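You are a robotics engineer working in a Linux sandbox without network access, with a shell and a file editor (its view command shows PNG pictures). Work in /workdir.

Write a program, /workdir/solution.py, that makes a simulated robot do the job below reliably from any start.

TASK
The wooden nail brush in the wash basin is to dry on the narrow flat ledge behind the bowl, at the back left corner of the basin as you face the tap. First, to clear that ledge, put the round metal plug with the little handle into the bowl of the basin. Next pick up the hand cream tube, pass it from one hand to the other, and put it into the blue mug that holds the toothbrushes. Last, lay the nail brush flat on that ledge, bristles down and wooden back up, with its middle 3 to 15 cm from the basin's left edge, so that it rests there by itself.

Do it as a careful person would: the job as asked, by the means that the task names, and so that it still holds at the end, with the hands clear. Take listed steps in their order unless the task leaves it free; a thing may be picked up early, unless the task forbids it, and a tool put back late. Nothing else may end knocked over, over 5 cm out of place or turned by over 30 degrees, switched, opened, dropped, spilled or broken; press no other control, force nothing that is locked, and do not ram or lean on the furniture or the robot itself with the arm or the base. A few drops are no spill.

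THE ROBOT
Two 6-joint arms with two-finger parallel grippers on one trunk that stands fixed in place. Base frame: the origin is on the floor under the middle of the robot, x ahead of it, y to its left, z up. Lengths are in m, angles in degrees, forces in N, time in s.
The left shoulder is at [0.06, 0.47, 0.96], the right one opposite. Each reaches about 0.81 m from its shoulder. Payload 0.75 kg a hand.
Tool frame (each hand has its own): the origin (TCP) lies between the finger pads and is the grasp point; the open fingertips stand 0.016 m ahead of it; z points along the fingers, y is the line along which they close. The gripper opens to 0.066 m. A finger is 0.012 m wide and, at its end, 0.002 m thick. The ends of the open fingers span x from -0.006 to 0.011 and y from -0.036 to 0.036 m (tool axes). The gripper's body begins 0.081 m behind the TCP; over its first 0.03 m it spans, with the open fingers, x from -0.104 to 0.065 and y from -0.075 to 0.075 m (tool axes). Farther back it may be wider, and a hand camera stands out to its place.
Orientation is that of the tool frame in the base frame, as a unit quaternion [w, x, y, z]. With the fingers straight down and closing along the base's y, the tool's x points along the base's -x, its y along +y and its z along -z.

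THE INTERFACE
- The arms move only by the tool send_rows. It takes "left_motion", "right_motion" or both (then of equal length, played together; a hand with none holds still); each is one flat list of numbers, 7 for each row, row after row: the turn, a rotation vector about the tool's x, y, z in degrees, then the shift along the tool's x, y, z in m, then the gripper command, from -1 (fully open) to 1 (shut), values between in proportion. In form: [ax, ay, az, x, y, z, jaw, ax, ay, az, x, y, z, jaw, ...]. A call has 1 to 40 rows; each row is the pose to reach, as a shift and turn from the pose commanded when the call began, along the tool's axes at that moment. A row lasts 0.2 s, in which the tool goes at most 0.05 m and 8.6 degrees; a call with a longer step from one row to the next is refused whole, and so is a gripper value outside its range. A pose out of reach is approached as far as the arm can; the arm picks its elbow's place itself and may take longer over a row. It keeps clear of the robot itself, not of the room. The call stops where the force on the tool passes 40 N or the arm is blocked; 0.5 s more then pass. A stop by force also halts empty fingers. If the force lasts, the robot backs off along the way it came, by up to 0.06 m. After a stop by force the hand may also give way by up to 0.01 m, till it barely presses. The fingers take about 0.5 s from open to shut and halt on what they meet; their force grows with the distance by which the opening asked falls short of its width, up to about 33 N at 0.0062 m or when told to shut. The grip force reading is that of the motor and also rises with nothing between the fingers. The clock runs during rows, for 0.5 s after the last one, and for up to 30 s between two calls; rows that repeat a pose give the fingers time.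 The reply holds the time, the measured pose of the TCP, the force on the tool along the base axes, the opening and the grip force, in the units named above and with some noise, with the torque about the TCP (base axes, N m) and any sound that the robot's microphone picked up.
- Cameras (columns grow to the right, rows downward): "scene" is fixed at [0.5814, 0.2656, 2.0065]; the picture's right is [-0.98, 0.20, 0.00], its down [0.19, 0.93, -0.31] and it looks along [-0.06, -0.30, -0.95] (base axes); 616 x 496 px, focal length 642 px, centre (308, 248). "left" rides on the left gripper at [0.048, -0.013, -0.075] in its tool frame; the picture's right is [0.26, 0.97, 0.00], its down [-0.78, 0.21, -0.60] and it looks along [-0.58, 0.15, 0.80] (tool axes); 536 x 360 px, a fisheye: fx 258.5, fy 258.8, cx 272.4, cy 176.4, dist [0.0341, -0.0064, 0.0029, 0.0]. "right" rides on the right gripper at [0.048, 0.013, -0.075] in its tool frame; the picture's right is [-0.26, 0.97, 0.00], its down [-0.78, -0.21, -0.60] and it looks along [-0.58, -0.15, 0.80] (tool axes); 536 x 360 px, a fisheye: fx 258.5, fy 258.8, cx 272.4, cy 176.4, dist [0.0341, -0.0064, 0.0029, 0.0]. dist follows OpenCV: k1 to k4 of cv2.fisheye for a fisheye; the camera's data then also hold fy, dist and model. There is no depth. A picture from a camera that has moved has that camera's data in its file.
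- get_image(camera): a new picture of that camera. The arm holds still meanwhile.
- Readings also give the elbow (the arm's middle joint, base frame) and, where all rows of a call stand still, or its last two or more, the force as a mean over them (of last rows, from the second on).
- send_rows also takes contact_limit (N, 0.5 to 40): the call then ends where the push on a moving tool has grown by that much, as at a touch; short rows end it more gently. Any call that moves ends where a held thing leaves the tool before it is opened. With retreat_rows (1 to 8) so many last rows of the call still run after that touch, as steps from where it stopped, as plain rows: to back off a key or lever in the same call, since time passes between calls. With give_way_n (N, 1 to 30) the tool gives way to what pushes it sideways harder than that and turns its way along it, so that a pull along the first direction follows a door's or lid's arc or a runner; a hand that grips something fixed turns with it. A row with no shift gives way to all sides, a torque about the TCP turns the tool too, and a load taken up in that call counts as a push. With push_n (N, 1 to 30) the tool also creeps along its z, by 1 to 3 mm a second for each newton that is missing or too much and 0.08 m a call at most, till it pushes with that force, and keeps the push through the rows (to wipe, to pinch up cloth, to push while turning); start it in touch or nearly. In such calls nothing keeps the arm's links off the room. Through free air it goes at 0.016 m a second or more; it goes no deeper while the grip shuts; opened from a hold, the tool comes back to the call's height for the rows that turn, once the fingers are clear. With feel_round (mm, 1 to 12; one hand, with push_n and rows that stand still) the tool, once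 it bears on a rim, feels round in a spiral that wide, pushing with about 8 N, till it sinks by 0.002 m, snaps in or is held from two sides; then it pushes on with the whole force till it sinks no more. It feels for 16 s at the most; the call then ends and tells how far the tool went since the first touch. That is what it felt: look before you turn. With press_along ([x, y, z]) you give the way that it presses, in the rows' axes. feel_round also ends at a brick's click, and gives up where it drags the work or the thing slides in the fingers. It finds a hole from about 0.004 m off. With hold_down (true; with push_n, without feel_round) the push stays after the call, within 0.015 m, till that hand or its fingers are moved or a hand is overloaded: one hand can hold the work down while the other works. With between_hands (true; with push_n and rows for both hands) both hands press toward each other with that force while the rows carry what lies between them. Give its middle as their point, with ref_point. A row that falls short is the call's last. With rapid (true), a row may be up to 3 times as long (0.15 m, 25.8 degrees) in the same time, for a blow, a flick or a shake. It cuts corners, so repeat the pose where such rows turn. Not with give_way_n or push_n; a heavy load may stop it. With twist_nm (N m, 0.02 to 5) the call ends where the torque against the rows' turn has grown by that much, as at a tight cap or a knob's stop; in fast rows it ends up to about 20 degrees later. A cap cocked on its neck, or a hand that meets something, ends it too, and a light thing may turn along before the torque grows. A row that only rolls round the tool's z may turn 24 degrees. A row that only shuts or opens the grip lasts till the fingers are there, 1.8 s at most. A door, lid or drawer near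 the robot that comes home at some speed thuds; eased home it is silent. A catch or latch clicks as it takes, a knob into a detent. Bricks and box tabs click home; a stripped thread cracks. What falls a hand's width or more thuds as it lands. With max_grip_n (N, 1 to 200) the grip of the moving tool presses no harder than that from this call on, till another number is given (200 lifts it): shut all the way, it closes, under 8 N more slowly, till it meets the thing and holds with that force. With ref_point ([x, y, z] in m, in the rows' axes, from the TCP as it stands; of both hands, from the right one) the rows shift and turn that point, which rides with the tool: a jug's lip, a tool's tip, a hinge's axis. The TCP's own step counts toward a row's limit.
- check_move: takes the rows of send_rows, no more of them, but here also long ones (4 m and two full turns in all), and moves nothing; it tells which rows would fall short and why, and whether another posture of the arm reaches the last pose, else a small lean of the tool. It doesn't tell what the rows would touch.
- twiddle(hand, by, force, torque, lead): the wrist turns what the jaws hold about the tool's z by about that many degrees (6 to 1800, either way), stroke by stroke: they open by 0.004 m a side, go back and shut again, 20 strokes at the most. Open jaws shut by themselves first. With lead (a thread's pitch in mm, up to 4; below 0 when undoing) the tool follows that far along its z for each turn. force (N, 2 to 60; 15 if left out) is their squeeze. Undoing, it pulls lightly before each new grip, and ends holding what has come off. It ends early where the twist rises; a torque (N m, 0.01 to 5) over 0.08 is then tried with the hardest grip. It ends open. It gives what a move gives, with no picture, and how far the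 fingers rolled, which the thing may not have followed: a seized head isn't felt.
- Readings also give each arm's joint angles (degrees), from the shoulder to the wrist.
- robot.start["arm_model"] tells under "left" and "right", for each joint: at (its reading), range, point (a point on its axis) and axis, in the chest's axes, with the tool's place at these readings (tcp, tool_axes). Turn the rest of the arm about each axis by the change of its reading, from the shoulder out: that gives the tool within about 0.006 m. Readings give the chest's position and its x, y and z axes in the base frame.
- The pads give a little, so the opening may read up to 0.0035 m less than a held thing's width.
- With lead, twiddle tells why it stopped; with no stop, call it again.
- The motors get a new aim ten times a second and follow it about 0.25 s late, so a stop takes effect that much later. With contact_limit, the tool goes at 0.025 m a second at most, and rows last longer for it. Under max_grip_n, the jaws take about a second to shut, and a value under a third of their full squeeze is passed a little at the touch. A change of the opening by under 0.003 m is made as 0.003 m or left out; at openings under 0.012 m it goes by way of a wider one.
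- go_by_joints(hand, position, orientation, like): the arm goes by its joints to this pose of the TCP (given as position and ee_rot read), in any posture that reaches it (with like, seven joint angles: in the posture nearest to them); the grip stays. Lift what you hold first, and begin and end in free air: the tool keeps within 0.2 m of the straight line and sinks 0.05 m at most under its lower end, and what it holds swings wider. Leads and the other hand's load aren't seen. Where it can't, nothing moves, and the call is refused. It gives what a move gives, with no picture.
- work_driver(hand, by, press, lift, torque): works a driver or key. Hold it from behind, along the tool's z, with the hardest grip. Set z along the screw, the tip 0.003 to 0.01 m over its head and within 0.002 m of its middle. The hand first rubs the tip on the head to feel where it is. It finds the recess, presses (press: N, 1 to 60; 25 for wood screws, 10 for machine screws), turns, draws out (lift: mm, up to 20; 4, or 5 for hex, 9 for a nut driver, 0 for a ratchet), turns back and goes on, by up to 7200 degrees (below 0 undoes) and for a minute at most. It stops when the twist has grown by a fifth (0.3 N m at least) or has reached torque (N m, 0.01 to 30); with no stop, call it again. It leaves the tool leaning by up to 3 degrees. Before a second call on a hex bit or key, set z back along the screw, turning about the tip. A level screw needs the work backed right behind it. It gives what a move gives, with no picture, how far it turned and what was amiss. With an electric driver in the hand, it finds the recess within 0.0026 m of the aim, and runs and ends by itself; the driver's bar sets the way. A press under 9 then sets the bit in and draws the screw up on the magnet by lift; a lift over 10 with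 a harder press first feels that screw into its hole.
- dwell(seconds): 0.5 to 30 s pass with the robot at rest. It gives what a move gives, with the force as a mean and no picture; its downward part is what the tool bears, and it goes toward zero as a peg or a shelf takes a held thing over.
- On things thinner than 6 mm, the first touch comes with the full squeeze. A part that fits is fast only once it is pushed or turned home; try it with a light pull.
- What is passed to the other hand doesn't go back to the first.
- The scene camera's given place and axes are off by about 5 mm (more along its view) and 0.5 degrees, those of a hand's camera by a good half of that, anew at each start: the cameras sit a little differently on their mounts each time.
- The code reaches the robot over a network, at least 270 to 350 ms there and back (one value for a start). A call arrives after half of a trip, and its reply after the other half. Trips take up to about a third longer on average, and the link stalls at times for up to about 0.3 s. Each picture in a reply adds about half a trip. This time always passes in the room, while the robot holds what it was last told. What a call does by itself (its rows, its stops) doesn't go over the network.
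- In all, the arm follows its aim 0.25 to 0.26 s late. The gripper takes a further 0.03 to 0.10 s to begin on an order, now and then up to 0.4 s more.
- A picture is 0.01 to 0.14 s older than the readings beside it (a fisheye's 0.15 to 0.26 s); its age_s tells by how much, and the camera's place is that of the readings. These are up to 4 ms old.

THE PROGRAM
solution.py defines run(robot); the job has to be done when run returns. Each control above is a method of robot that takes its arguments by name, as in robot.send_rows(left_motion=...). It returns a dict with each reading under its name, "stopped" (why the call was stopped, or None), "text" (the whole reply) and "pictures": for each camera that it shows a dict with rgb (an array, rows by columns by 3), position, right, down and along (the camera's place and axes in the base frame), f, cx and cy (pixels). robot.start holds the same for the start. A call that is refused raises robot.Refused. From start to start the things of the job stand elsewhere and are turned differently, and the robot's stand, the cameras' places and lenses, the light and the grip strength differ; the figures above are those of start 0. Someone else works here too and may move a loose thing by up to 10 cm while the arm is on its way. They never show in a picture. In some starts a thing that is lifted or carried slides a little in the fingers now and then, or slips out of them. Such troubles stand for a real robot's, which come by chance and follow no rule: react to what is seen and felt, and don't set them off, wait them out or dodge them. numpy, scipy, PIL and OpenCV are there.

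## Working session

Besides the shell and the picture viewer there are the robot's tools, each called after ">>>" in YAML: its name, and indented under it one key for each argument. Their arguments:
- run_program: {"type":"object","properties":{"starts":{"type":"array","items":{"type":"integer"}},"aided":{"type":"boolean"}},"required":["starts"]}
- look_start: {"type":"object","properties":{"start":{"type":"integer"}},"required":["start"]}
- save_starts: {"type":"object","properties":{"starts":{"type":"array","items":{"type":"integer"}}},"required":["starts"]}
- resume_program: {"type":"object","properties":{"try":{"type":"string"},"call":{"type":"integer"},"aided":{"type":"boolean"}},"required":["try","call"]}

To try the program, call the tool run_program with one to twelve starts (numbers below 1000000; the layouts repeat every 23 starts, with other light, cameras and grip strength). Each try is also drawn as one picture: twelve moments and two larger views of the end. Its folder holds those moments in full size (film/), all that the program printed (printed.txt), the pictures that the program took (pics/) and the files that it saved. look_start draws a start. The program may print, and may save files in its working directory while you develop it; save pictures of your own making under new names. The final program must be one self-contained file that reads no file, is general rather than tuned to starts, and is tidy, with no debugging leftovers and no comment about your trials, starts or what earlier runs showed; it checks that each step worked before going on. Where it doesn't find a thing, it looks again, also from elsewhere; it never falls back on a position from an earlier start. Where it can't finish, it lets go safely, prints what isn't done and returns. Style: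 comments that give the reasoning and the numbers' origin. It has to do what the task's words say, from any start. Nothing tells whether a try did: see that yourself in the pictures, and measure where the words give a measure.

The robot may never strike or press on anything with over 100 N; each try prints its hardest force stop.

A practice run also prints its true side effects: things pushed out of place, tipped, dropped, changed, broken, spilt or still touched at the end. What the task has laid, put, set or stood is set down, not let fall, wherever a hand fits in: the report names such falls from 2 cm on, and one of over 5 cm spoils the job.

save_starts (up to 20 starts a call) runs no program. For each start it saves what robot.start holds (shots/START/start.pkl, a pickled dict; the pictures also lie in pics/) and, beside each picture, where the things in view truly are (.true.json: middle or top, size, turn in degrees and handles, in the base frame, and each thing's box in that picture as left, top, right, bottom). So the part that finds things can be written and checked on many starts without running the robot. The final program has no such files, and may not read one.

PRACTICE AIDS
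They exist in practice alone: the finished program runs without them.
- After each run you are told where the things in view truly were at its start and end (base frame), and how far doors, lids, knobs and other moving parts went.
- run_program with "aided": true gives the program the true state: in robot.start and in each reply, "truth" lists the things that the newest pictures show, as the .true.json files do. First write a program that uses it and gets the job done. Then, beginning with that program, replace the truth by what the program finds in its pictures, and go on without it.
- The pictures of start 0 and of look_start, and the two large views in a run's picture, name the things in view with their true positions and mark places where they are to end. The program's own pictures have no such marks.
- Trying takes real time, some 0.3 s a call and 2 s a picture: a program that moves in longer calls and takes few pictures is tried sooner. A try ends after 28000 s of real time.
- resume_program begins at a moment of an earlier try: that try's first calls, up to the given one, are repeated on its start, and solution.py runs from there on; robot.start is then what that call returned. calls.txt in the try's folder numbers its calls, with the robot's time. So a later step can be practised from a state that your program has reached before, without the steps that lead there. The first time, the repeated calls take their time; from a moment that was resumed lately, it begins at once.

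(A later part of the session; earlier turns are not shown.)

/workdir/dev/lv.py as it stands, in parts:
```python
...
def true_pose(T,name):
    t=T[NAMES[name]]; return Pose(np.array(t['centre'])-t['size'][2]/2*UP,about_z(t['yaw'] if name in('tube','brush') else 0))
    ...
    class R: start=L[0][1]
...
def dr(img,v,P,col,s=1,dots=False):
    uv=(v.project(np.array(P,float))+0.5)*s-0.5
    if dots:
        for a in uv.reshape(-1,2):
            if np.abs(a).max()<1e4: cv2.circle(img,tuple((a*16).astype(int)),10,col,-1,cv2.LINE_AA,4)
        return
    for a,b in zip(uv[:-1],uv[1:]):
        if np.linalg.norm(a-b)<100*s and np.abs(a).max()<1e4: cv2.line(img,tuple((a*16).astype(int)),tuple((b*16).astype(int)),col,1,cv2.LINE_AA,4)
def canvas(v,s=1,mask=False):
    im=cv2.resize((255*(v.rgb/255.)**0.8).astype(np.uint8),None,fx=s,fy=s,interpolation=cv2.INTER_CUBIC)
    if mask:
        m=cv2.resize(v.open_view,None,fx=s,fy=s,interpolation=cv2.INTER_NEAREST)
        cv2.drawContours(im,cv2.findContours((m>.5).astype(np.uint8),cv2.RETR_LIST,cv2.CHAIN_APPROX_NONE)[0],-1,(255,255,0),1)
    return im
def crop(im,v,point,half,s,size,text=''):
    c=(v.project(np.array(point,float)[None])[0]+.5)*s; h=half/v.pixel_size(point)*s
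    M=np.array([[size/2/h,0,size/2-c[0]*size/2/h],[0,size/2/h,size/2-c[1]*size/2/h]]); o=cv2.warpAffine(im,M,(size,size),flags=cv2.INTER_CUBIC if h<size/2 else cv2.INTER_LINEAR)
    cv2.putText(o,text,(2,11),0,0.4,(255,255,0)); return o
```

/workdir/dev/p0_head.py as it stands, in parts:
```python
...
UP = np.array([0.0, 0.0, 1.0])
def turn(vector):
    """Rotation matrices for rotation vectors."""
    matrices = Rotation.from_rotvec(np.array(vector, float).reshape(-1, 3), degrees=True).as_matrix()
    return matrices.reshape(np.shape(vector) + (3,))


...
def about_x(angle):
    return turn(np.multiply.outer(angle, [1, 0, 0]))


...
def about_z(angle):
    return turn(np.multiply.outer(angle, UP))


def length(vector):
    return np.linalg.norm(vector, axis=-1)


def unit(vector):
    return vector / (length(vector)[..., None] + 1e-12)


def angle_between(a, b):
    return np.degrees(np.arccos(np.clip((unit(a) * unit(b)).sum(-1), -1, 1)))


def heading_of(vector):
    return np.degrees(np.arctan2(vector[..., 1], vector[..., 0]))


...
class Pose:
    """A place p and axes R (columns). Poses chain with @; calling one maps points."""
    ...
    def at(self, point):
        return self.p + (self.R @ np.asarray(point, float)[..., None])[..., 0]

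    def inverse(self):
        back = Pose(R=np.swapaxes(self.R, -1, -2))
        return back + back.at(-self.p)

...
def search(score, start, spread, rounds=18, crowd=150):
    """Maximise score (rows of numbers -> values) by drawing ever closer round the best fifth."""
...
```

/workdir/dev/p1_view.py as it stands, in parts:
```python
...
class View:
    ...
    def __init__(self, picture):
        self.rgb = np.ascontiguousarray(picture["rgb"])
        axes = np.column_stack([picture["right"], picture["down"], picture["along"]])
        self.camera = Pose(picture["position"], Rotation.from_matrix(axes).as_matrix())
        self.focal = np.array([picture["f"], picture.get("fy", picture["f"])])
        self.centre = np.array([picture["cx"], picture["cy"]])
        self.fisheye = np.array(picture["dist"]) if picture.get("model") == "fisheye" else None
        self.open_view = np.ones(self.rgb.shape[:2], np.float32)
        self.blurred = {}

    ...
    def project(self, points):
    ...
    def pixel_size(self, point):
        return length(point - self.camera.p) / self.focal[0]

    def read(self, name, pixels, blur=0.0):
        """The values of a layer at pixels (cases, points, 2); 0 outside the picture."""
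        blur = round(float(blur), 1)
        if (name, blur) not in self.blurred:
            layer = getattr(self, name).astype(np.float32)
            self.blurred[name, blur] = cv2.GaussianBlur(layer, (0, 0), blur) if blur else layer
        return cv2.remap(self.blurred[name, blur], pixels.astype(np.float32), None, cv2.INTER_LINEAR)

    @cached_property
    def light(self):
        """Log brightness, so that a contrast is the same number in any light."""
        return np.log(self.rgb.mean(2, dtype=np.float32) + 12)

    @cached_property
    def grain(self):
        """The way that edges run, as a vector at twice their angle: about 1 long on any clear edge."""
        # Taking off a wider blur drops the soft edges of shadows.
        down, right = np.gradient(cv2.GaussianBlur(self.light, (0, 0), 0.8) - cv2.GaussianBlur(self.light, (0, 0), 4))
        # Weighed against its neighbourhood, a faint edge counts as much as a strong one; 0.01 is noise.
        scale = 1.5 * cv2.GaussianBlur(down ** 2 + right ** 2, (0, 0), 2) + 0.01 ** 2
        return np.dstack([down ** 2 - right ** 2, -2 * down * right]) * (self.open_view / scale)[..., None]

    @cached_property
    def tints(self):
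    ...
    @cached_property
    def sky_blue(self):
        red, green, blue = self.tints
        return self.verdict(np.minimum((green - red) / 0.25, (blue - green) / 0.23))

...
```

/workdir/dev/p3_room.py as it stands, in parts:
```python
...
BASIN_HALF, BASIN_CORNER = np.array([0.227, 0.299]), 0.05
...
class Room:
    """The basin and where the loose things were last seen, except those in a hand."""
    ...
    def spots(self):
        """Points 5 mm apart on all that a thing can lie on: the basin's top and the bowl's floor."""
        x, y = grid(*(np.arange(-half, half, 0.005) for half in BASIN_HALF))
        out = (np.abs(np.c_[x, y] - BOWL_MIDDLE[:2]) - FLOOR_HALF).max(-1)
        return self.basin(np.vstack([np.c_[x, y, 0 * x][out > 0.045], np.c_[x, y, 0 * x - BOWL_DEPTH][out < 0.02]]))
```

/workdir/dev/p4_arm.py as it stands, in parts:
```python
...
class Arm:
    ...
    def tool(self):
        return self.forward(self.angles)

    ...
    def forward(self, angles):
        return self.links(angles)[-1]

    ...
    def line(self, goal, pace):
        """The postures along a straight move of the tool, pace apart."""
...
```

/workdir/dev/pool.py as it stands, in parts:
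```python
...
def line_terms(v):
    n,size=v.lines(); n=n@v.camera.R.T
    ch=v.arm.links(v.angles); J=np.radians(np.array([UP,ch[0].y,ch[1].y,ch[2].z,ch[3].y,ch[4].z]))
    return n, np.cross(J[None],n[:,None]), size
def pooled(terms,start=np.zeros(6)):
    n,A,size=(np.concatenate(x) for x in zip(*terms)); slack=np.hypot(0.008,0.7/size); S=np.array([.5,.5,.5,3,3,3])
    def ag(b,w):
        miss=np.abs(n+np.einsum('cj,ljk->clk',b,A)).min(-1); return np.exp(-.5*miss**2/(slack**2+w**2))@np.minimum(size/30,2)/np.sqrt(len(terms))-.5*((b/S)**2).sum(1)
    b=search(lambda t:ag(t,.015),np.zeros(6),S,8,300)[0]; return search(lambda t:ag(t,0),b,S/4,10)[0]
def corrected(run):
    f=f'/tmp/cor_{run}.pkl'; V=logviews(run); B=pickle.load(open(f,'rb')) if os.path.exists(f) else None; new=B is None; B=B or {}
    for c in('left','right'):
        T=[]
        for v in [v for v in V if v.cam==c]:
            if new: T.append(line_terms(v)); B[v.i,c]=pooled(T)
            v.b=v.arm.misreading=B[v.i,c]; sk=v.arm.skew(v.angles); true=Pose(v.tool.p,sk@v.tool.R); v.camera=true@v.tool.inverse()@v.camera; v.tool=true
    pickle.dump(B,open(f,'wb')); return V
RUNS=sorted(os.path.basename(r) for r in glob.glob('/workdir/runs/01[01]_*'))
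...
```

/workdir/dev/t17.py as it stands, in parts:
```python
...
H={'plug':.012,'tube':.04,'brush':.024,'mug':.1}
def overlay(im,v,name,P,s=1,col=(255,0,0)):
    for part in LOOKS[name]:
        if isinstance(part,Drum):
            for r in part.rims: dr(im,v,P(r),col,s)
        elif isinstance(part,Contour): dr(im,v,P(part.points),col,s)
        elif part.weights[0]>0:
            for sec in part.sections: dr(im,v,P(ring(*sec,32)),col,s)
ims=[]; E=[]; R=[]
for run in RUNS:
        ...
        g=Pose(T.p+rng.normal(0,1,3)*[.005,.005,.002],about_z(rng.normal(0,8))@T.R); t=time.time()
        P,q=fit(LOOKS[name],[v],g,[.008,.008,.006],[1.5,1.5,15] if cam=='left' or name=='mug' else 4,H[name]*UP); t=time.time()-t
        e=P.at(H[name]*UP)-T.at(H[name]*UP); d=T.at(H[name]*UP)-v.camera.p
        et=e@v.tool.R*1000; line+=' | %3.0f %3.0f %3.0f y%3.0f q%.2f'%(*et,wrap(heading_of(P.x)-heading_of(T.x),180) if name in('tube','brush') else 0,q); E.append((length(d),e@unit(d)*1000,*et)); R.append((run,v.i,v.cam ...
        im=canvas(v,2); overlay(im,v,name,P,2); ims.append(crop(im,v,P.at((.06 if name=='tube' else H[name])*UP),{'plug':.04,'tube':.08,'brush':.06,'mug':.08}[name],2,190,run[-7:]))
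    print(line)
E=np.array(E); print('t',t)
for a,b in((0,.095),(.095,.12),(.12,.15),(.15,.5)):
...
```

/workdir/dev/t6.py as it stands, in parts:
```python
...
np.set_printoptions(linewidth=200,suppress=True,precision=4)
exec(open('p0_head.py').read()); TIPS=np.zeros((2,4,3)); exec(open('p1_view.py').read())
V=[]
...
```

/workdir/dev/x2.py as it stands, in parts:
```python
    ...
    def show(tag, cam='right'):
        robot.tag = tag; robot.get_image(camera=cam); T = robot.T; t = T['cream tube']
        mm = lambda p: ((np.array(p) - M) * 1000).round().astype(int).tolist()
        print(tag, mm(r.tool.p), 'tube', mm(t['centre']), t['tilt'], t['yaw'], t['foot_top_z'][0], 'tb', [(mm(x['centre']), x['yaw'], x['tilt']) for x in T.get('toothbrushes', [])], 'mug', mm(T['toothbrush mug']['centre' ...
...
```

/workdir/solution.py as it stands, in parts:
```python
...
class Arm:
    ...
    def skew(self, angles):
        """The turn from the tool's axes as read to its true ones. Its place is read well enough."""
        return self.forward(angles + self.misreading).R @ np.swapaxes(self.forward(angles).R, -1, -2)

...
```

```bash
cd /workdir/dev
cat > p2_things.py <<'E'


# ---------------------------------------------------------------- what things look like
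# A look is a list of parts. For each of many poses, a part tells how much of it a picture bears
# out and how much of it should be in sight, both in units of about four pixels of outline.


def ring(z, half_x, half_y, rounding, count):
    """Evenly spaced points round a level rectangle with rounded corners, the first being the last."""
    angles = np.radians(np.linspace(0, 90, 9) + np.arange(0, 360, 90)[:, None])
    corners = np.array([[1, 1], [-1, 1], [-1, -1], [1, -1]]) * [half_x - rounding, half_y - rounding]
    arcs = corners[:, None] + rounding * np.stack([np.cos(angles), np.sin(angles)], -1)
    points = np.vstack([[half_x, 0], *arcs, [half_x, 0]])
    way = np.r_[0, np.cumsum(length(np.diff(points, axis=0)))]
    x, y = (np.interp(np.linspace(0, way[-1], count + 1), way, column) for column in points.T)
    return np.c_[x, y, np.full(count + 1, z)]


def edge_evidence(view, poses, lines, shown, pixel, blur):
    """How well the picture's edges run along those strokes of some lines that are shown."""
    lines = [view.project(line) for line in lines]
    first, last = np.hstack([line[:, :-1] for line in lines]), np.hstack([line[:, 1:] for line in lines])
    middle, (right, down) = (first + last) / 2, np.moveaxis(unit(last - first), -1, 0)
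    grain = view.read("grain", middle, blur) * np.hypot(1, blur / 1.2)  # blurring flattens a thin edge
    agreement = grain[..., 0] * (right ** 2 - down ** 2) + grain[..., 1] * 2 * right * down
    # A pose must gain nothing merely by being nearer, and so longer in the picture.
    size = length(last - first) * shown / 4 * (view.pixel_size(poses.p) / pixel)[:, None]
    return (size * np.minimum(agreement, 1.3)).sum(-1), (size * view.read("open_view", middle)).sum(-1)


class Contour:
    """An edge that is always in sight."""

    def __init__(self, points):
        self.points = points

    def evidence(self, view, poses, pixel, blur):
        return edge_evidence(view, poses, [poses(self.points)], 1, pixel, blur)


class Drum:
    """The edges of a cylinder round the thing's axis: its two rims and its two flanks."""

    def __init__(self, radius, low, high):
        self.radius, self.low, self.high = radius, low, high
        self.rims = [ring(z, radius, radius, radius, 28) for z in (low, high)]
        self.flank = np.linspace([radius, 0, low], [radius, 0, high], 2 + int(4 * (high - low) / radius))

    def evidence(self, view, poses, pixel, blur):
        eye = poses.inverse().at(view.camera.p)
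        side_shows = eye[:, :2] @ self.rims[0][1:, :2].T > self.radius ** 2
        shown = [side_shows | (eye[:, 2:] < self.low), side_shows | (eye[:, 2:] > self.high)]
        lines = [poses(rim) for rim in self.rims]
        grazing = np.degrees(np.arccos(np.minimum(self.radius / length(eye[:, :2]), 1)))
        for side in (-1, 1):
            lines.append((poses @ Pose(R=about_z(heading_of(eye) + side * grazing)))(self.flank))
            shown.append(np.ones((len(eye), len(self.flank) - 1)))
        return edge_evidence(view, poses, lines, np.hstack(shown), pixel, blur)


class Stripe:
    """A narrow coloured stripe across the thing's axis, which ends where the thing does."""

    def __init__(self, colour, z, half_length, width):
        self.colour, self.width = colour, width
        along = np.linspace(-1.3, 1.3, 40)
        self.points = np.c_[along * half_length, 0 * along, 0 * along + z]
        self.weights = np.where(np.abs(along) < 1, 1, -1) * 2 * half_length / 30

    def evidence(self, view, poses, pixel, blur):
        blur = np.hypot(blur, self.width / pixel / 4)  # so that its middle stands out
        pixels = view.project(poses(self.points))
        votes = view.read(self.colour, pixels, blur)[..., 0] * np.hypot(1, 2.5 * blur * pixel / self.width)
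        size = self.weights / pixel / 2
        return votes @ size, view.read("open_view", pixels) @ np.maximum(size, 0)


class Skin:
    """A surface of one colour, through sections (z, half x, half y, rounding) from the foot up.

    A plain skin is one that must not have that colour; it only ever counts against a pose."""

    def __init__(self, colour, *sections, plain=False):
        self.colour, self.sections, self.plain = colour, np.array(sections, float), plain

    @cache
    def bits(self, millimetres):
        """The middles of bits of the surface of about that size, and their areas as outward vectors."""
        spacing = millimetres / 1000
        count = 4 * int(1 + self.sections[:, 1:3].sum(1).max() / spacing)
        way = np.r_[0, np.cumsum(np.ceil(length(np.diff(self.sections[:, [0, 2]], axis=0)) / spacing))]
        rings = np.array([ring(*(np.interp(step, way, column) for column in self.sections.T), count)
                          for step in np.arange(way[-1] + 1)])
        a, b, c, d = rings[:-1, :-1], rings[:-1, 1:], rings[1:, 1:], rings[1:, :-1]
        return (a + b + c + d).reshape(-1, 3) / 4, np.cross(c - a, d - b).reshape(-1, 3) / 2

    def evidence(self, view, poses, pixel, blur):
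        points, areas = self.bits(max(round(2500 * blur * pixel), 4 if self.plain else 2))
        eye = poses.inverse().at(view.camera.p)
        facing = np.maximum(eye @ areas.T - (points * areas).sum(-1), 0)
        distance = np.sqrt(np.square(eye).sum(-1)[:, None] - 2 * eye @ points.T + np.square(points).sum(-1))
        # The pixels that each bit covers, over the breadth of the whole in pixels.
        size = facing / distance ** 3 * view.focal[0] ** 2 * pixel / np.sqrt(length(areas).sum() / 4)
        pixels = view.project(poses(points))
        there, missing = np.moveaxis(view.read(self.colour, pixels, blur), -1, 0)
        if self.plain:
            return -(size * there).sum(-1), 0
        return (size * (there - missing)).sum(-1), (size * view.read("open_view", pixels)).sum(-1)


# A thing's frame lies in the middle of its foot, x along its longer side. The measures are taken
# from pictures.
CRIMP = Stripe("green", 0.123, 0.022, 0.004)
LOOKS = {
    # Chrome has no colour of its own, so the plug shows by the edges of its disc and its knob.
    "plug": [Contour(ring(0.0045, 0.0235, 0.0235, 0.0235, 32)), Drum(0.008, 0.018, 0.0235)],
    # White, standing on its cap, with a green band above the cap and a green crimp.
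    "tube": [Skin("green", (0.021, 0.0155, 0.0155, 0.0155), (0.043, 0.017, 0.0145, 0.0145)),
             Skin("green", (0.047, 0.017, 0.014, 0.014), (0.115, 0.021, 0.002, 0.002), plain=True),
             Drum(0.0145, 0, 0.018), CRIMP],
    # The wooden back, and the pale bristles under it.
    "brush": [Skin("wood", (0.014, 0.0455, 0.016, 0.009), (0.018, 0.0475, 0.018, 0.011),
                   (0.030, 0.0475, 0.018, 0.011), (0.034, 0.044, 0.015, 0.008), (0.034, 0.03, 0, 0)),
              Skin("wood", (0, 0.03, 0, 0), (0, 0.04, 0.012, 0.005), (0.009, 0.04, 0.012, 0.005), plain=True)],
    # Its glossy outside mirrors the white basin; only its mouth is always dark.
    "mug": [Skin("navy", (0.103, 0.038, 0.038, 0.038), (0.103, 0, 0, 0)), Drum(0.038, 0, 0.104)],
    "soap": [Skin("sky_blue", (0.005, 0.021, 0.03, 0.02), (0.05, 0.021, 0.03, 0.02), (0.05, 0, 0.01, 0))]}

# The height of a thing's mark, the middle of what shows it best.
MARKS = {"plug": 0.0045, "tube": 0.032, "brush": 0.024, "mug": 0.103, "soap": 0.03}
# The share of a look that is borne out lies above this for the thing, and below for anything else.
CONVINCING = {"plug": 0.42, "tube": 0.35, "brush": 0.45, "mug": 0.25, "soap": 0.05}


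def fallen(name, height, tilt):
    return Pose(height * UP, about_x(tilt)) @ Pose(-MARKS[name] * UP)


# How a thing can lie, upright first: its pose over the point of the surface beneath its mark.
RESTS = {"plug": [Pose(), fallen("plug", 0.0185, 129)],  # on the edges of its disc and its knob
         "tube": [Pose(), fallen("tube", 0.0145, 98)],  # on its shoulder and its crimp
         "brush": [Pose(), fallen("brush", 0.018, 90), fallen("brush", 0.01, 180)],
         "mug": [Pose()], "soap": [Pose()]}


def evidence(look, views, poses, detail):
    """The evidence of all parts in all views, blurred to a size of detail."""
    total = np.zeros((2, len(poses.p)))
    for view in views:
        pixel = view.pixel_size(poses.p.mean(0))
        for part in look:
            # The measures are good to half a millimetre, so finer pixels tell no more.
            for row, amount in zip(total, part.evidence(view, poses, pixel, max(detail / pixel, 0.5))):
                row += amount * min(pixel / 0.0005, 1)
    return total


def borne_out(look, views, pose):
    """The share of what should be in sight that the views bear out; little, if little is in sight."""
    shown, in_sight = evidence(look, views, pose[None], 0.0006)[:, 0]
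    return shown / (in_sight + 6)


def fit(look, views, guess, shift, swing, height=0.0):
    """The pose that suits the views best, if guess is good to about shift and swing (base axes).

    The swing is about the point of the thing's axis at that height."""
    spread = np.r_[np.broadcast_to(shift, 3), np.broadcast_to(swing, 3)]

    def poses(rows):
        steps = rows * spread
        return Pose(guess.at(height * UP) + steps[:, :3], turn(steps[:, 3:]) @ guess.R) @ Pose(-height * UP)

    best = np.zeros(6)
    for detail, width, rounds in ((0.002, 1, 8), (0.0006, 0.3, 10)):
        best = search(lambda rows: evidence(look, views, poses(rows), detail)[0] - np.square(rows).sum(-1) / 2,
                      best, [width] * 6, rounds)[0]
    return poses(best[None])[0]


def locate(name, view, spots, rests):
    """Search a view for a thing that lies on one of the spots; None if it does not show."""
    look, mark = LOOKS[name], MARKS[name]
    best, best_share = None, CONVINCING[name]
    for rest in rests:
        upright = rest is RESTS[name][0]
        pixels = view.project(spots + rest.at(mark * UP))[None]
        near = spots[view.read("open_view", pixels)[0] > 0.5]
        if isinstance(look[0], Skin):
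            votes = view.read(look[0].colour, pixels, 1.5)[0, :, 0]
            near = spots[np.argsort(-votes)[:min(250, (votes > 0.2).sum())]]
        if not len(near):
            continue
        round_one = upright and name not in ("tube", "brush")
        rough = [Pose(near, about_z(heading)) @ rest
                 for heading in ([0] if round_one else range(0, 180 if upright else 360, 15))]
        values = np.array([evidence(look, [view], poses, 0.003)[0] for poses in rough])
        lean = 1.5 if upright else 6  # what has fallen over may lie against the bowl's side
        for _ in range(3):
            row, column = np.unravel_index(np.argmax(values), values.shape)
            values[:, length(near - near[column]) < 0.015] = -np.inf
            pose = fit(look, [view], rough[row][column], (0.008, 0.008, 0.004),
                       (lean, lean, 0 if round_one else 15), mark)
            share = borne_out(look, [view], pose) - (0 if upright else 0.05)
            if share > best_share:
                best, best_share = pose, share
    return best
E
python - <<'E'
s=open('p1_view.py').read().replace("(green - red) / 0.25, (blue - green) / 0.23","(green - red) / 0.22, (blue - green) / 0.2"); open('p1_view.py','w').write(s)
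s=open('t17.py').read()
s=s.replace("P,q=fit(LOOKS[name],[v],g,[.008,.008,.006],[1.5,1.5,15] if cam=='left' or name=='mug' else 4,H[name]*UP);","P=fit(LOOKS[name],[v],g,[.008,.008,.006],[1.5,1.5,15] if cam=='left' or name=='mug' else 4,H[name]); q=borne_out(LOOKS[name] if cam=='left' or name=='mug' else [CRIMP],[v],P);")
s=s.replace("        elif part.weights[0]>0:","        elif isinstance(part,Stripe): dr(im,v,P(part.points[5:-5]),col,s)\n        elif not part.plain:").replace("    print(line)","    if len(sys.argv)>4: print(line)").replace("E.append((length(d),e@unit(d)*1000,*et));","E.append((length(d),e@unit(d)*1000,*et)); Q.append(q);").replace("E=[]; R=[]","E=[]; R=[]; Q=[]").replace("print('t',t)","print(name,cam,'t %.2f'%t,'q',np.percentile(Q,[0,10,50,100]))")
open('t17.py','w').write(s)
s=open('pool.py').read()
s=s.replace("v.b=v.arm.misreading=B[v.i,c]; sk=v.arm.skew(v.angles); true=Pose(v.tool.p,sk@v.tool.R);","b=B[v.i,c]; v.b=b[3:]@np.array([[-.33,0,0,1,0,0],[.13*v.arm.side,.43,-.68,0,1,0],[0,0,0,0,0,1]]); true=v.arm.forward(v.angles+v.b);")
s=s.replace("J=np.radians(np.array([UP,ch[0].y,ch[1].y,ch[2].z,ch[3].y,ch[4].z]))","J=np.radians(np.array([UP,ch[0].y,ch[1].y,ch[2].z,ch[3].y,ch[4].z])); J[3:]=np.array([[-.33,0,0,1,0,0],[.13*v.arm.side,.43,-.68,0,1,0],[0,0,0,0,0,1]])@J")
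s=s.replace("np.cross(J[None],n[:,None])","np.cross(J[None,3:],n[:,None])").replace("S=np.array([.5,.5,.5,3,3,3])","S=np.array([3.,3,3])").replace("np.einsum('cj,ljk->clk',b,A)","np.tensordot(b,A,(1,1))").replace("np.zeros(6),S,8,300)[0]; return search(lambda t:ag(t,0),b,S/4,10)[0]","np.zeros(3),S,6,150)[0]; return np.r_[0,0,0,search(lambda t:ag(t,0),b,S/4,8,60)[0]]")
open('pool.py','w').write(s)
E
rm /tmp/cor_*; export OMP_NUM_THREADS=1 OPENBLAS_NUM_THREADS=1; time python pool.py | grep ' l '; (python t17.py plug watch_plug left; python t17.py brush watch_brush left; python t17.py mug watch_mug right) > /tmp/o1 & (python t17.py tube watch_tube left 1; python t17.py tube watch_tube right 1) >/tmp/o2; wait; cat /tmp/o1 /tmp/o2
```

```text
010_start0 l [-0.4  2.6 -3.8] [-0.5  3.1 -3.5] [-0.6  3.  -3.7] [-0.   2.7 -4.1] [ 0.4  1.2 -1.8]
010_start1 l [ 0.9  3.1 -2.8] [ 1.1  2.8 -2.8] [ 0.7  2.8 -2.8] [ 0.9  2.3 -2.7] [-0.   1.  -1.6]
010_start11 l [ 2.  -0.  -2.1] [ 2.5 -0.2 -2.1] [ 3.  -0.1 -2.7] [ 3.  -0.1 -2.7] [-1. -0.  0.]
010_start16 l [-0.7 -0.5 -4.2] [-1.1 -0.6 -4.2] [-1.  -0.4 -4.3] [-0.8 -0.8 -4.1] [ 0.1 -0.3  0.5]
011_start1 l [ 0.9  3.  -2.8] [ 0.6  2.8 -2.8] [ 0.5  2.7 -2.8] [ 1.1  1.9 -3.2] [-0.1  0.8 -1.3]
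011_start10 l [ 1.8 -3.7 -3.2] [ 1.8 -3.4 -3. ] [ 2.2 -3.4 -3.3] [ 1.4 -3.3 -1.9] [-0.9 -1.4  2.2]
011_start11 l [ 2.  -0.  -2.1] [ 2.4  0.  -2.1] [ 3.  -0.  -2.7] [ 3.   0.2 -2.6] [-1.   0.1 -0.1]
011_start14 l [-0.5  1.2 -0.3] [-0.9  0.8 -0.6] [-0.8  0.9 -0.7] [-1.2  0.9 -0.3] [ 0.5  0.4 -0.6]
011_start17 l [ 3.  -0.4 -1.8] [ 3.1  0.  -1.7] [ 3.1  0.5 -1.8] [ 2.9  0.5 -1.7] [-0.9  0.2 -0.4]
011_start2 l [-1.2 -0.3 -3.9] [-1.2  0.4 -3.7] [-1.3  0.4 -3.8] [-1.   0.2 -4. ] [ 0.3  0.1 -0.1]
011_start21 l [4.1 1.3 0.1] [1.5 2.8 1.7] [2.6 1.9 1.3] [3.3 1.7 0.5] [-0.9  0.7 -1.2]
011_start3 l [-2.   1.4  0.4] [-2.1  1.5  0.5] [-2.1  1.6  0.4] [-1.5  1.3 -0.3] [ 0.7  0.6 -0.9]
011_start5 l [-3.8 -2.  -0. ] [-4.5 -2.9 -1. ] [-4.7 -2.8 -1.1] [-4.7 -2.8 -0.9] [ 1.2 -1.2  1.9]
011_start9 l [ 0.3 -1.6 -3.5] [ 0.  -1.3 -3.4] [ 0.6 -1.7 -3.6] [ 0.3 -1.7 -3.4] [-0.3 -0.7  1.1]
plug left t 0.07 q [0.477 0.52  0.603 0.726]
0 0.095 8 mean [-3.3  2.7  0.8 -2.4] sd [3.7 2.7 2.5 3.2]
0.095 0.12 14 mean [-2.2  1.6  0.2 -1.7] sd [4.7 2.3 3.  4.2]
0.12 0.15 17 mean [-1.4  1.2  0.7 -1.1] sd [3.9 1.8 2.9 3.7]
0.15 0.5 17 mean [-1.4  1.4  0.2 -1. ] sd [3.2 1.9 3.7 3. ]
brush left t 0.39 q [0.85  0.866 0.889 0.988]
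0 0.095 9 mean [ 0.5  1.  -0.2  1. ] sd [2.  0.9 1.3 2. ]
0.095 0.12 11 mean [-0.4  1.1  0.6  0. ] sd [3.3 1.1 1.9 3.4]
0.12 0.15 12 mean [-0.2  1.3 -0.2  0.3] sd [2.5 1.1 1.1 2.4]
0.15 0.5 12 mean [-0.9  1.5 -1.  -0.5] sd [2.7 1.5 1.2 2.6]
mug right t 0.41 q [0.369 0.437 0.482 0.572]
0.15 0.5 11 mean [-1.1  0.  -0.8 -1.2] sd [5.3 3.  2.1 4.5]
_start0 |  -4  -1   2 y -2 q0.75 |  -1  -1  -1 y -2 q0.73 |   2  -1  -3 y -2 q0.75 |   3  -1  -3 y -2 q0.72
_start1 |  -9  -5   3 y  1 q0.72 |  -2  -5  -4 y -2 q0.59 |  -1  -5  -4 y -4 q0.59
start11
start16 |  -2   1   5 y  3 q0.78 |  -1  -0   2 y  2 q0.77 |   0  -1  -0 y  1 q0.69 |  -1  -1   1 y -2 q0.72
_start1 |  -1  -2   3 y -1 q0.75 |   1  -1  -1 y  1 q0.77 |   5  -2  -2 y  0 q0.64 |   6  -2  -5 y -0 q0.72
start10 |   8   1  -1 y -1 q0.72 |   4   2  -1 y  1 q0.72 |   2   2   0 y -1 q0.75 |   0   2  -0 y -2 q0.73
start11 |   3  -0  -2 y -0 q0.78 |   2  -0  -1 y -3 q0.74 |   3   1  -2 y -1 q0.81
start14 |  -0  -3   0 y  1 q0.73 |   0  -2  -1 y -1 q0.68 |   0  -2  -1 y -2 q0.73 |   1  -2  -1 y -5 q0.74
start17 |  -2   0  -2 y  4 q0.75 |  -1   1  -3 y -1 q0.77 |   0   1  -5 y  1 q0.78 |  -1   1  -2 y  4 q0.71
_start2 |   0   2   0 y  1 q0.72 |   0   2  -1 y  1 q0.71 |  -1   1  -2 y -1 q0.63 |   1   1  -2 y 16 q0.65
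start21 |  -5  -1  -1 y  3 q0.77 |  -3  -0  -3 y  3 q0.73 |  -3   1  -2 y  1 q0.72 |  -1   1  -4 y -0 q0.71
_start3 |  -5   0   4 y  0 q0.77 |  -3  -2   1 y  3 q0.81 |  -2  -2   1 y  0 q0.78 |   2  -2  -1 y -1 q0.74
_start5 |  -4  -3   6 y -5 q0.66 |  -2  -5   4 y -2 q0.57 |  -2  -6   3 y -5 q0.58 |  -2  -6   5 y  4 q0.62
_start9 |  -1  -0   2 y  1 q0.70 |  -0  -0  -1 y -0 q0.73 |  -1  -1  -1 y  1 q0.70 |  -2  -1  -0 y  0 q0.67
tube left t 0.28 q [0.569 0.633 0.726 0.81 ]
0 0.095 9 mean [-2.3  1.  -0.7 -1.9] sd [2.5 2.4 1.3 1.8]
0.095 0.12 13 mean [-0.9 -0.3 -1.6 -0.8] sd [2.7 2.1 2.5 2.5]
0.12 0.15 14 mean [-0.8 -0.3 -0.8 -0.8] sd [2.  1.8 2.  2. ]
0.15 0.5 14 mean [ 1.3 -1.3 -0.6  1.3] sd [3.2 4.  1.9 2.6]
_start0 |  -3   2   4 y -2 q0.39 |   0   6   1 y  4 q0.28 |  -2   6   2 y -2 q0.37 |  -3   6   2 y -2 q0.50
_start1
start11
start16 |  -1  -1   5 y  6 q0.32 |  -7  -1  15 y  0 q0.70 |  -2   0   2 y -1 q0.70 | -10  -4  12 y -2 q0.76
_start1 |  -4   2  12 y -1 q0.41 |  -4   2  10 y -0 q0.58 |  -4   3   6 y -2 q0.69 |  -1   3   3 y  0 q0.67
start10 |  -2   1   3 y -9 q0.11 |  -3   0   3 y  1 q0.33 |  -1   1  -4 y -2 q0.35 |  -7  -3   7 y -0 q0.73
start11
start14 |  -4   3   2 y  0 q0.57 |  -3   6  -3 y  2 q0.42 |  -2   7  -1 y -8 q0.29 | -13   5  12 y -2 q0.76
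start17 |  -1  -0   0 y -2 q0.81 |  -3  -2   5 y  2 q0.83 |  -2  -4   8 y -1 q0.90 |  -0  -2   1 y  0 q0.93
_start2 |  -5   1  13 y -4 q0.31 |  -3   2   5 y -2 q0.19 |  -0   4   3 y  2 q0.26 |   2   5  -9 y  5 q0.14
start21 |  -4  -3   8 y -5 q0.46 |  -4  -2   7 y -3 q0.66 |  -4  -3  -5 y -7 q0.49 |  -8  -4   3 y -4 q0.73
_start3 |  -5  -2   8 y  3 q0.39 |  -9  -3   9 y  5 q0.44 | -15  -1   2 y  2 q0.30 | -12  -2   3 y -2 q0.63
_start5 |  -3   2  16 y  2 q0.42 |  -5   1  13 y  3 q0.70 |  -2   2   1 y  1 q0.67 |  -1   2 -12 y -6 q0.41
_start9 |  -4   3   7 y -2 q0.60 |  -5   3   6 y -3 q0.78 |  -2   4   4 y -3 q0.78 |  -3   4   4 y -2 q0.92
tube right t 0.24 q [0.113 0.286 0.537 0.929]
0 0.095 2 mean [-0.1 -6.3 -0.1 -4.6] sd [9.  5.3 2.4 7.3]
0.095 0.12 12 mean [ 5.6 -5.3  1.1  3.7] sd [6.6 5.1 3.6 5.2]
0.12 0.15 19 mean [ 4.8 -3.2  1.5  4.2] sd [5.5 2.2 3.4 5.3]
0.15 0.5 11 mean [ 7.5 -3.2  0.8  7.1] sd [4.6 1.4 2.  4.7]
real	0m44.254s
user	0m41.393s
sys	0m1.001s
```

```bash
cd /workdir/dev; cat > t22.py <<'E'
from pool import *
ims=[]
for run in ['011_start10','011_start2','011_start3','011_start17']:
    V=[v for v in corrected(run) if v.tag=='watch tube' and v.cam=='right']
    for v in (V[0],V[2],V[-1]):
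        c=np.array(v.T['cream tube']['centre'])+.06*UP; r,g,b=v.tints; G=np.clip(np.minimum(g-r,g-b)/.3*255,0,255).astype(np.uint8)
        ims+= [crop(canvas(v),v,c,.035,1,250),crop(np.dstack([G]*3),v,c,.035,1,250)]
sheet(ims,6,'/tmp/a.png')
E
python t22.py
```

```text
(no output)
```

View /tmp/a.png

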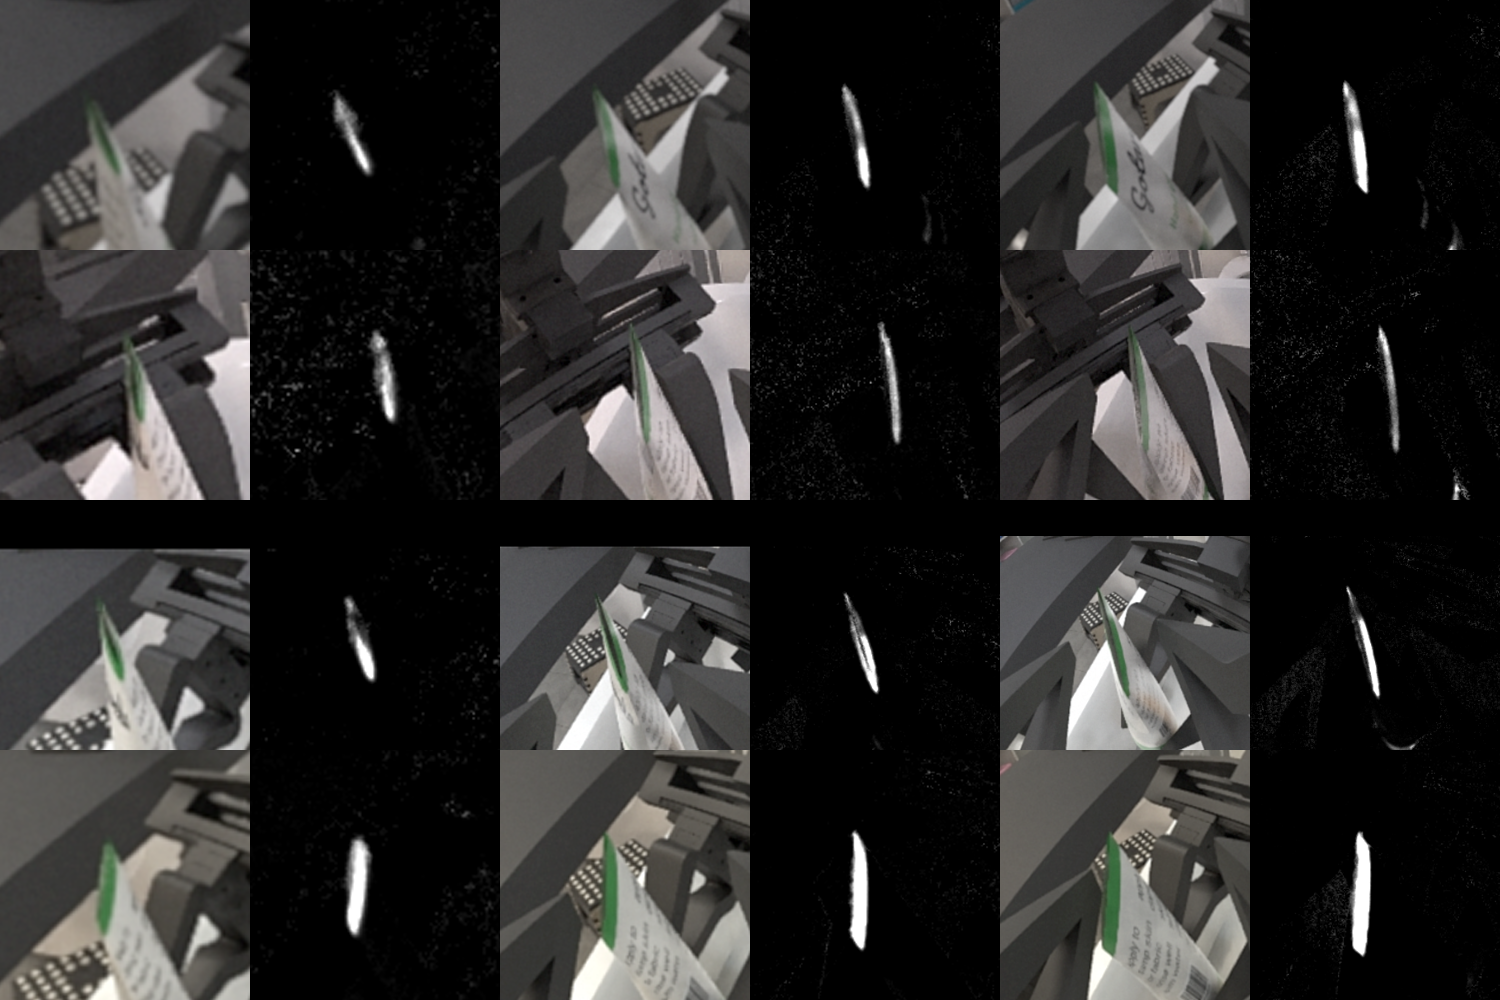

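```bash
cd /workdir/dev; python - <<'E'
s=open('p1_view.py').read()
s=s.replace('''    @cached_property
    def wood(self)''','''    @cached_property
    def greenish(self):
        """Even a trace of green, as from a stripe of a pixel or two."""
        red, green, blue = self.tints
        return np.clip((cv2.GaussianBlur(np.minimum(green - red, green - blue), (0, 0), 0.8) - 0.04) / 0.1, 0, 1)

    @cached_property
    def wood(self)''')
open('p1_view.py','w').write(s)
s=open('p2_things.py').read().replace('Stripe("green"','Stripe("greenish"').replace("view.read(self.colour, pixels, blur)[..., 0] * np.hypot(1, 2.5 * blur * pixel / self.width)","view.read(self.colour, pixels, blur) * np.hypot(1, 2 * blur * pixel / self.width)")
open('p2_things.py','w').write(s)
E
cat > t23.py <<'E'
from pool import *
BASIN=[Contour(ring(-0.003,*BASIN_HALF,BASIN_CORNER,240))]
rng=np.random.default_rng(1); ims=[]
for run in RUNS:
    V=corrected(run); by=V[0].T['wash basin']['top'][1]; B=Pose([.515,by,.812]); room=Room(B); spots=room.spots(); line=run[-7:]
    L=[v for v in V if v.cam=='left']; R=[v for v in V if v.cam=='right']; g=B+rng.normal(0,1,3)*[.007,.007,0]
    for vs in ([L[0]],[R[0]],[L[0],R[0]],[L[1]],[L[0],R[0],L[1]]):
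        P=fit(BASIN,vs,g,(.008,.008,.0005),(0,0,.5)); line+=' |%3.0f %3.0f q%.2f'%(*((P.p-B.p)[:2]*1000),borne_out(BASIN,vs,P))
    for v in (L[0],R[0],L[1]): im=canvas(v); dr(im,v,B(BASIN[0].points),(255,0,0)); ims.append(cv2.resize(im,None,fx=.9,fy=.9,interpolation=cv2.INTER_AREA))
    for n,v in(('plug',L[1]),('tube',L[1]),('tube',V[0]),('soap',V[0]),('mug',V[0])):
        t=time.time(); P=locate(n,v,spots,RESTS[n]); T=true_pose(v.T,n) if n!='soap' else Pose([.688,by+.088,.812])
        line+=' | %s %s %.0fs'%(n,'none' if P is None else '%.0f t%.0f q%.2f'%(length(P.p-T.p)*1000,angle_between(P.z,UP),borne_out(LOOKS[n],[v],P)),time.time()-t)
    print(line)
sheet(ims[:9],3,'/tmp/b.png')
E
export OMP_NUM_THREADS=1 OPENBLAS_NUM_THREADS=1; (python t17.py tube watch_tube left; python t17.py tube watch_tube right 1) >/tmp/o2 & python t23.py; wait; cat /tmp/o2
```

```text
_start0 |  2   5 q0.84 | -2   1 q0.97 | -2   1 q0.99 |  3   2 q0.92 | -2   3 q0.77 | plug 2 t2 q0.58 1s | tube 6 t1 q0.70 2s | tube none 0s | soap 12 t1 q0.11 1s | mug 8 t1 q0.59 1s
_start1 | -2  -1 q1.07 | -2  -1 q0.98 | -2  -1 q0.96 | -2   3 q0.84 | -2   1 q0.90 | plug 53 t121 q0.73 1s | tube 10 t1 q0.67 1s | tube none 0s | soap 316 t0 q0.18 1s | mug 10 t1 q0.64 1s
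start11 |  2  -2 q0.96 | -1  -3 q1.06 |  1  -3 q1.09 |  2   1 q0.71 |  3  -1 q0.81 | plug 216 t139 q0.71 1s | tube 4 t1 q0.67 1s | tube none 0s | soap 294 t0 q0.34 1s | mug 13 t1 q0.53 1s
start16 | -2   1 q1.06 |  1  -1 q0.92 | -0   1 q0.76 | -5   1 q0.61 |  0   1 q0.71 | plug 431 t2 q0.46 1s | tube 2 t1 q0.76 1s | tube none 1s | soap 7 t0 q0.33 1s | mug 10 t0 q0.59 1s
_start1 | -2  -1 q1.06 | -2  -1 q0.98 | -2  -0 q0.97 | -3   1 q0.77 | -2   1 q0.90 | plug 53 t120 q0.64 1s | tube 8 t1 q0.59 1s | tube none 0s | soap 316 t0 q0.18 1s | mug 10 t1 q0.64 1s
start10 |  2   1 q0.81 | -5  -2 q0.90 | -5  -2 q0.93 |  3  -1 q0.61 | -5  -1 q0.70 | plug 60 t120 q0.67 1s | tube 4 t0 q0.76 1s | tube none 0s | soap 310 t0 q0.23 1s | mug 10 t0 q0.52 1s
start11 |  1  -2 q0.96 | -1  -3 q1.06 |  1  -3 q1.09 |  1  -0 q0.79 |  2  -1 q0.85 | plug 4 t2 q0.68 1s | tube 3 t1 q0.63 1s | tube none 0s | soap 294 t0 q0.34 1s | mug 13 t1 q0.53 1s
start14 |  0  10 q0.96 | -2  -1 q1.00 | -2  -1 q0.93 |  1  -2 q0.71 | -2  -2 q0.78 | plug 4 t3 q0.62 1s | tube 5 t3 q0.81 1s | tube none 0s | soap 19 t0 q0.31 1s | mug 16 t1 q0.57 1s
start17 |-11   5 q0.97 | -5   6 q1.01 | -5   6 q1.03 | -2   2 q0.73 | -5   6 q0.71 | plug 99 t126 q0.80 1s | tube 2 t2 q0.80 1s | tube 17 t1 q0.51 1s | soap 28 t0 q0.50 1s | mug 19 t1 q0.58 1s
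_start2 | -4  -4 q0.89 | -4   6 q0.99 | -4   6 q0.95 | -2   1 q0.82 | -5   1 q0.80 | plug 98 t126 q0.82 1s | tube 33 t104 q0.70 1s | tube none 0s | soap 347 t0 q0.12 1s | mug 13 t1 q0.54 1s
start21 | 27 -13 q0.65 |  2  -1 q0.84 |  2  -1 q0.78 |  9   8 q0.70 |  1   8 q0.62 | plug 89 t131 q0.84 1s | tube 12 t1 q0.71 1s | tube none 0s | soap 338 t0 q0.20 1s | mug 10 t2 q0.60 1s
_start3 | 13   3 q0.99 | -5  -2 q1.02 | -4  -1 q1.03 |  4  -1 q0.71 | -5  -0 q0.80 | plug 1 t3 q0.68 1s | tube 6 t2 q0.64 1s | tube none 0s | soap 12 t0 q0.23 1s | mug 6 t1 q0.59 1s
_start5 | -2  -7 q0.88 |  1  -4 q0.96 |  1  -5 q0.96 |-10  -2 q0.63 |  1  -4 q0.76 | plug 15 t2 q0.55 1s | tube 25 t105 q0.74 1s | tube none 0s | soap 327 t0 q0.14 0s | mug 17 t0 q0.58 0s
_start9 |  2  -1 q0.57 | -4   2 q0.98 | -4   2 q0.98 |  3  -0 q0.59 | -5  -1 q0.78 | plug 102 t123 q0.69 1s | tube 4 t5 q0.82 1s | tube none 0s | soap 24 t0 q0.24 1s | mug 23 t1 q0.57 1s
tube left t 0.29 q [0.622 0.686 0.749 0.863]
0 0.095 9 mean [-2.   1.  -0.7 -1.6] sd [2.5 2.4 1.3 1.7]
0.095 0.12 13 mean [-0.9 -0.3 -1.6 -0.8] sd [2.4 2.1 2.4 2.4]
0.12 0.15 14 mean [-0.9 -0.3 -0.8 -0.9] sd [1.9 1.8 2.  1.9]
0.15 0.5 14 mean [ 1.  -1.2 -0.7  0.9] sd [3.3 4.  1.9 2.6]
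_start0 |  -0   3  -3 y  1 q0.76 |   1   6  -2 y  2 q0.76 |  -1   7  -1 y -2 q0.82 |  -3   6   2 y -2 q0.88
_start1
start11
start16 |  -3  -1   8 y  5 q0.53 |   4   2  -1 y  2 q0.78 |   2  -1   5 y -0 q0.82 |   2  -1   3 y  1 q0.89
_start1 |  -1   3   4 y -2 q0.76 |   2   4   1 y  1 q0.76 |   3   4  -3 y -0 q0.85 |   1   3   0 y -1 q0.88
start10 |  -2  -1   4 y -2 q0.73 |  -1   1   0 y  2 q0.78 |   1   2  -6 y  1 q0.75 |   0  -1   1 y  1 q0.91
start11
start14 |  -2   3  -2 y  1 q0.77 |   1   6  -4 y -0 q0.70 |   1   7  -5 y -2 q0.78 |   4   8  -1 y  2 q0.81
start17 |   0  -0  -2 y -4 q0.82 |   0  -2  -2 y  2 q0.85 |  -1  -4   9 y  2 q0.82 |  -1  -3   3 y  1 q0.91
_start2 |  -5   1  12 y -5 q0.70 |  -3   2   4 y -2 q0.78 |   2   4  -1 y  1 q0.76 |  -1   3   2 y -1 q0.76
start21 |  -4  -4   6 y -5 q0.71 |  -1  -3   3 y -1 q0.80 |  -5  -5  11 y -4 q0.80 |  -1  -3   2 y -1 q0.82
_start3 |  -6  -2  10 y  3 q0.67 |   0  -2  -1 y  1 q0.73 | -10  -3   9 y  3 q0.70 |   2  -2  -1 y  2 q0.66
_start5 |  -1   3  10 y  2 q0.74 |  -2   2   8 y  2 q0.80 |   1   2   0 y  2 q0.82 |   4   3 -11 y -1 q0.66
_start9 |  -2   3   4 y -3 q0.79 |  -0   4  -1 y -4 q0.88 |   2   6  -1 y -1 q0.89 |   0   5  -0 y -2 q0.92
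tube right t 0.24 q [0.528 0.697 0.78  0.919]
0 0.095 2 mean [-6.6  3.1  0.7 -5.8] sd [5.1 1.1 2.7 5.2]
0.095 0.12 12 mean [ 1.1 -0.4  1.6  1.6] sd [4.3 3.4 3.6 2.9]
0.12 0.15 19 mean [0.4 0.2 1.8 1. ] sd [4.9 2.  3.7 4.4]
0.15 0.5 11 mean [ 4.9 -2.3  0.8  4.6] sd [5.2 1.9 2.3 5. ]
```

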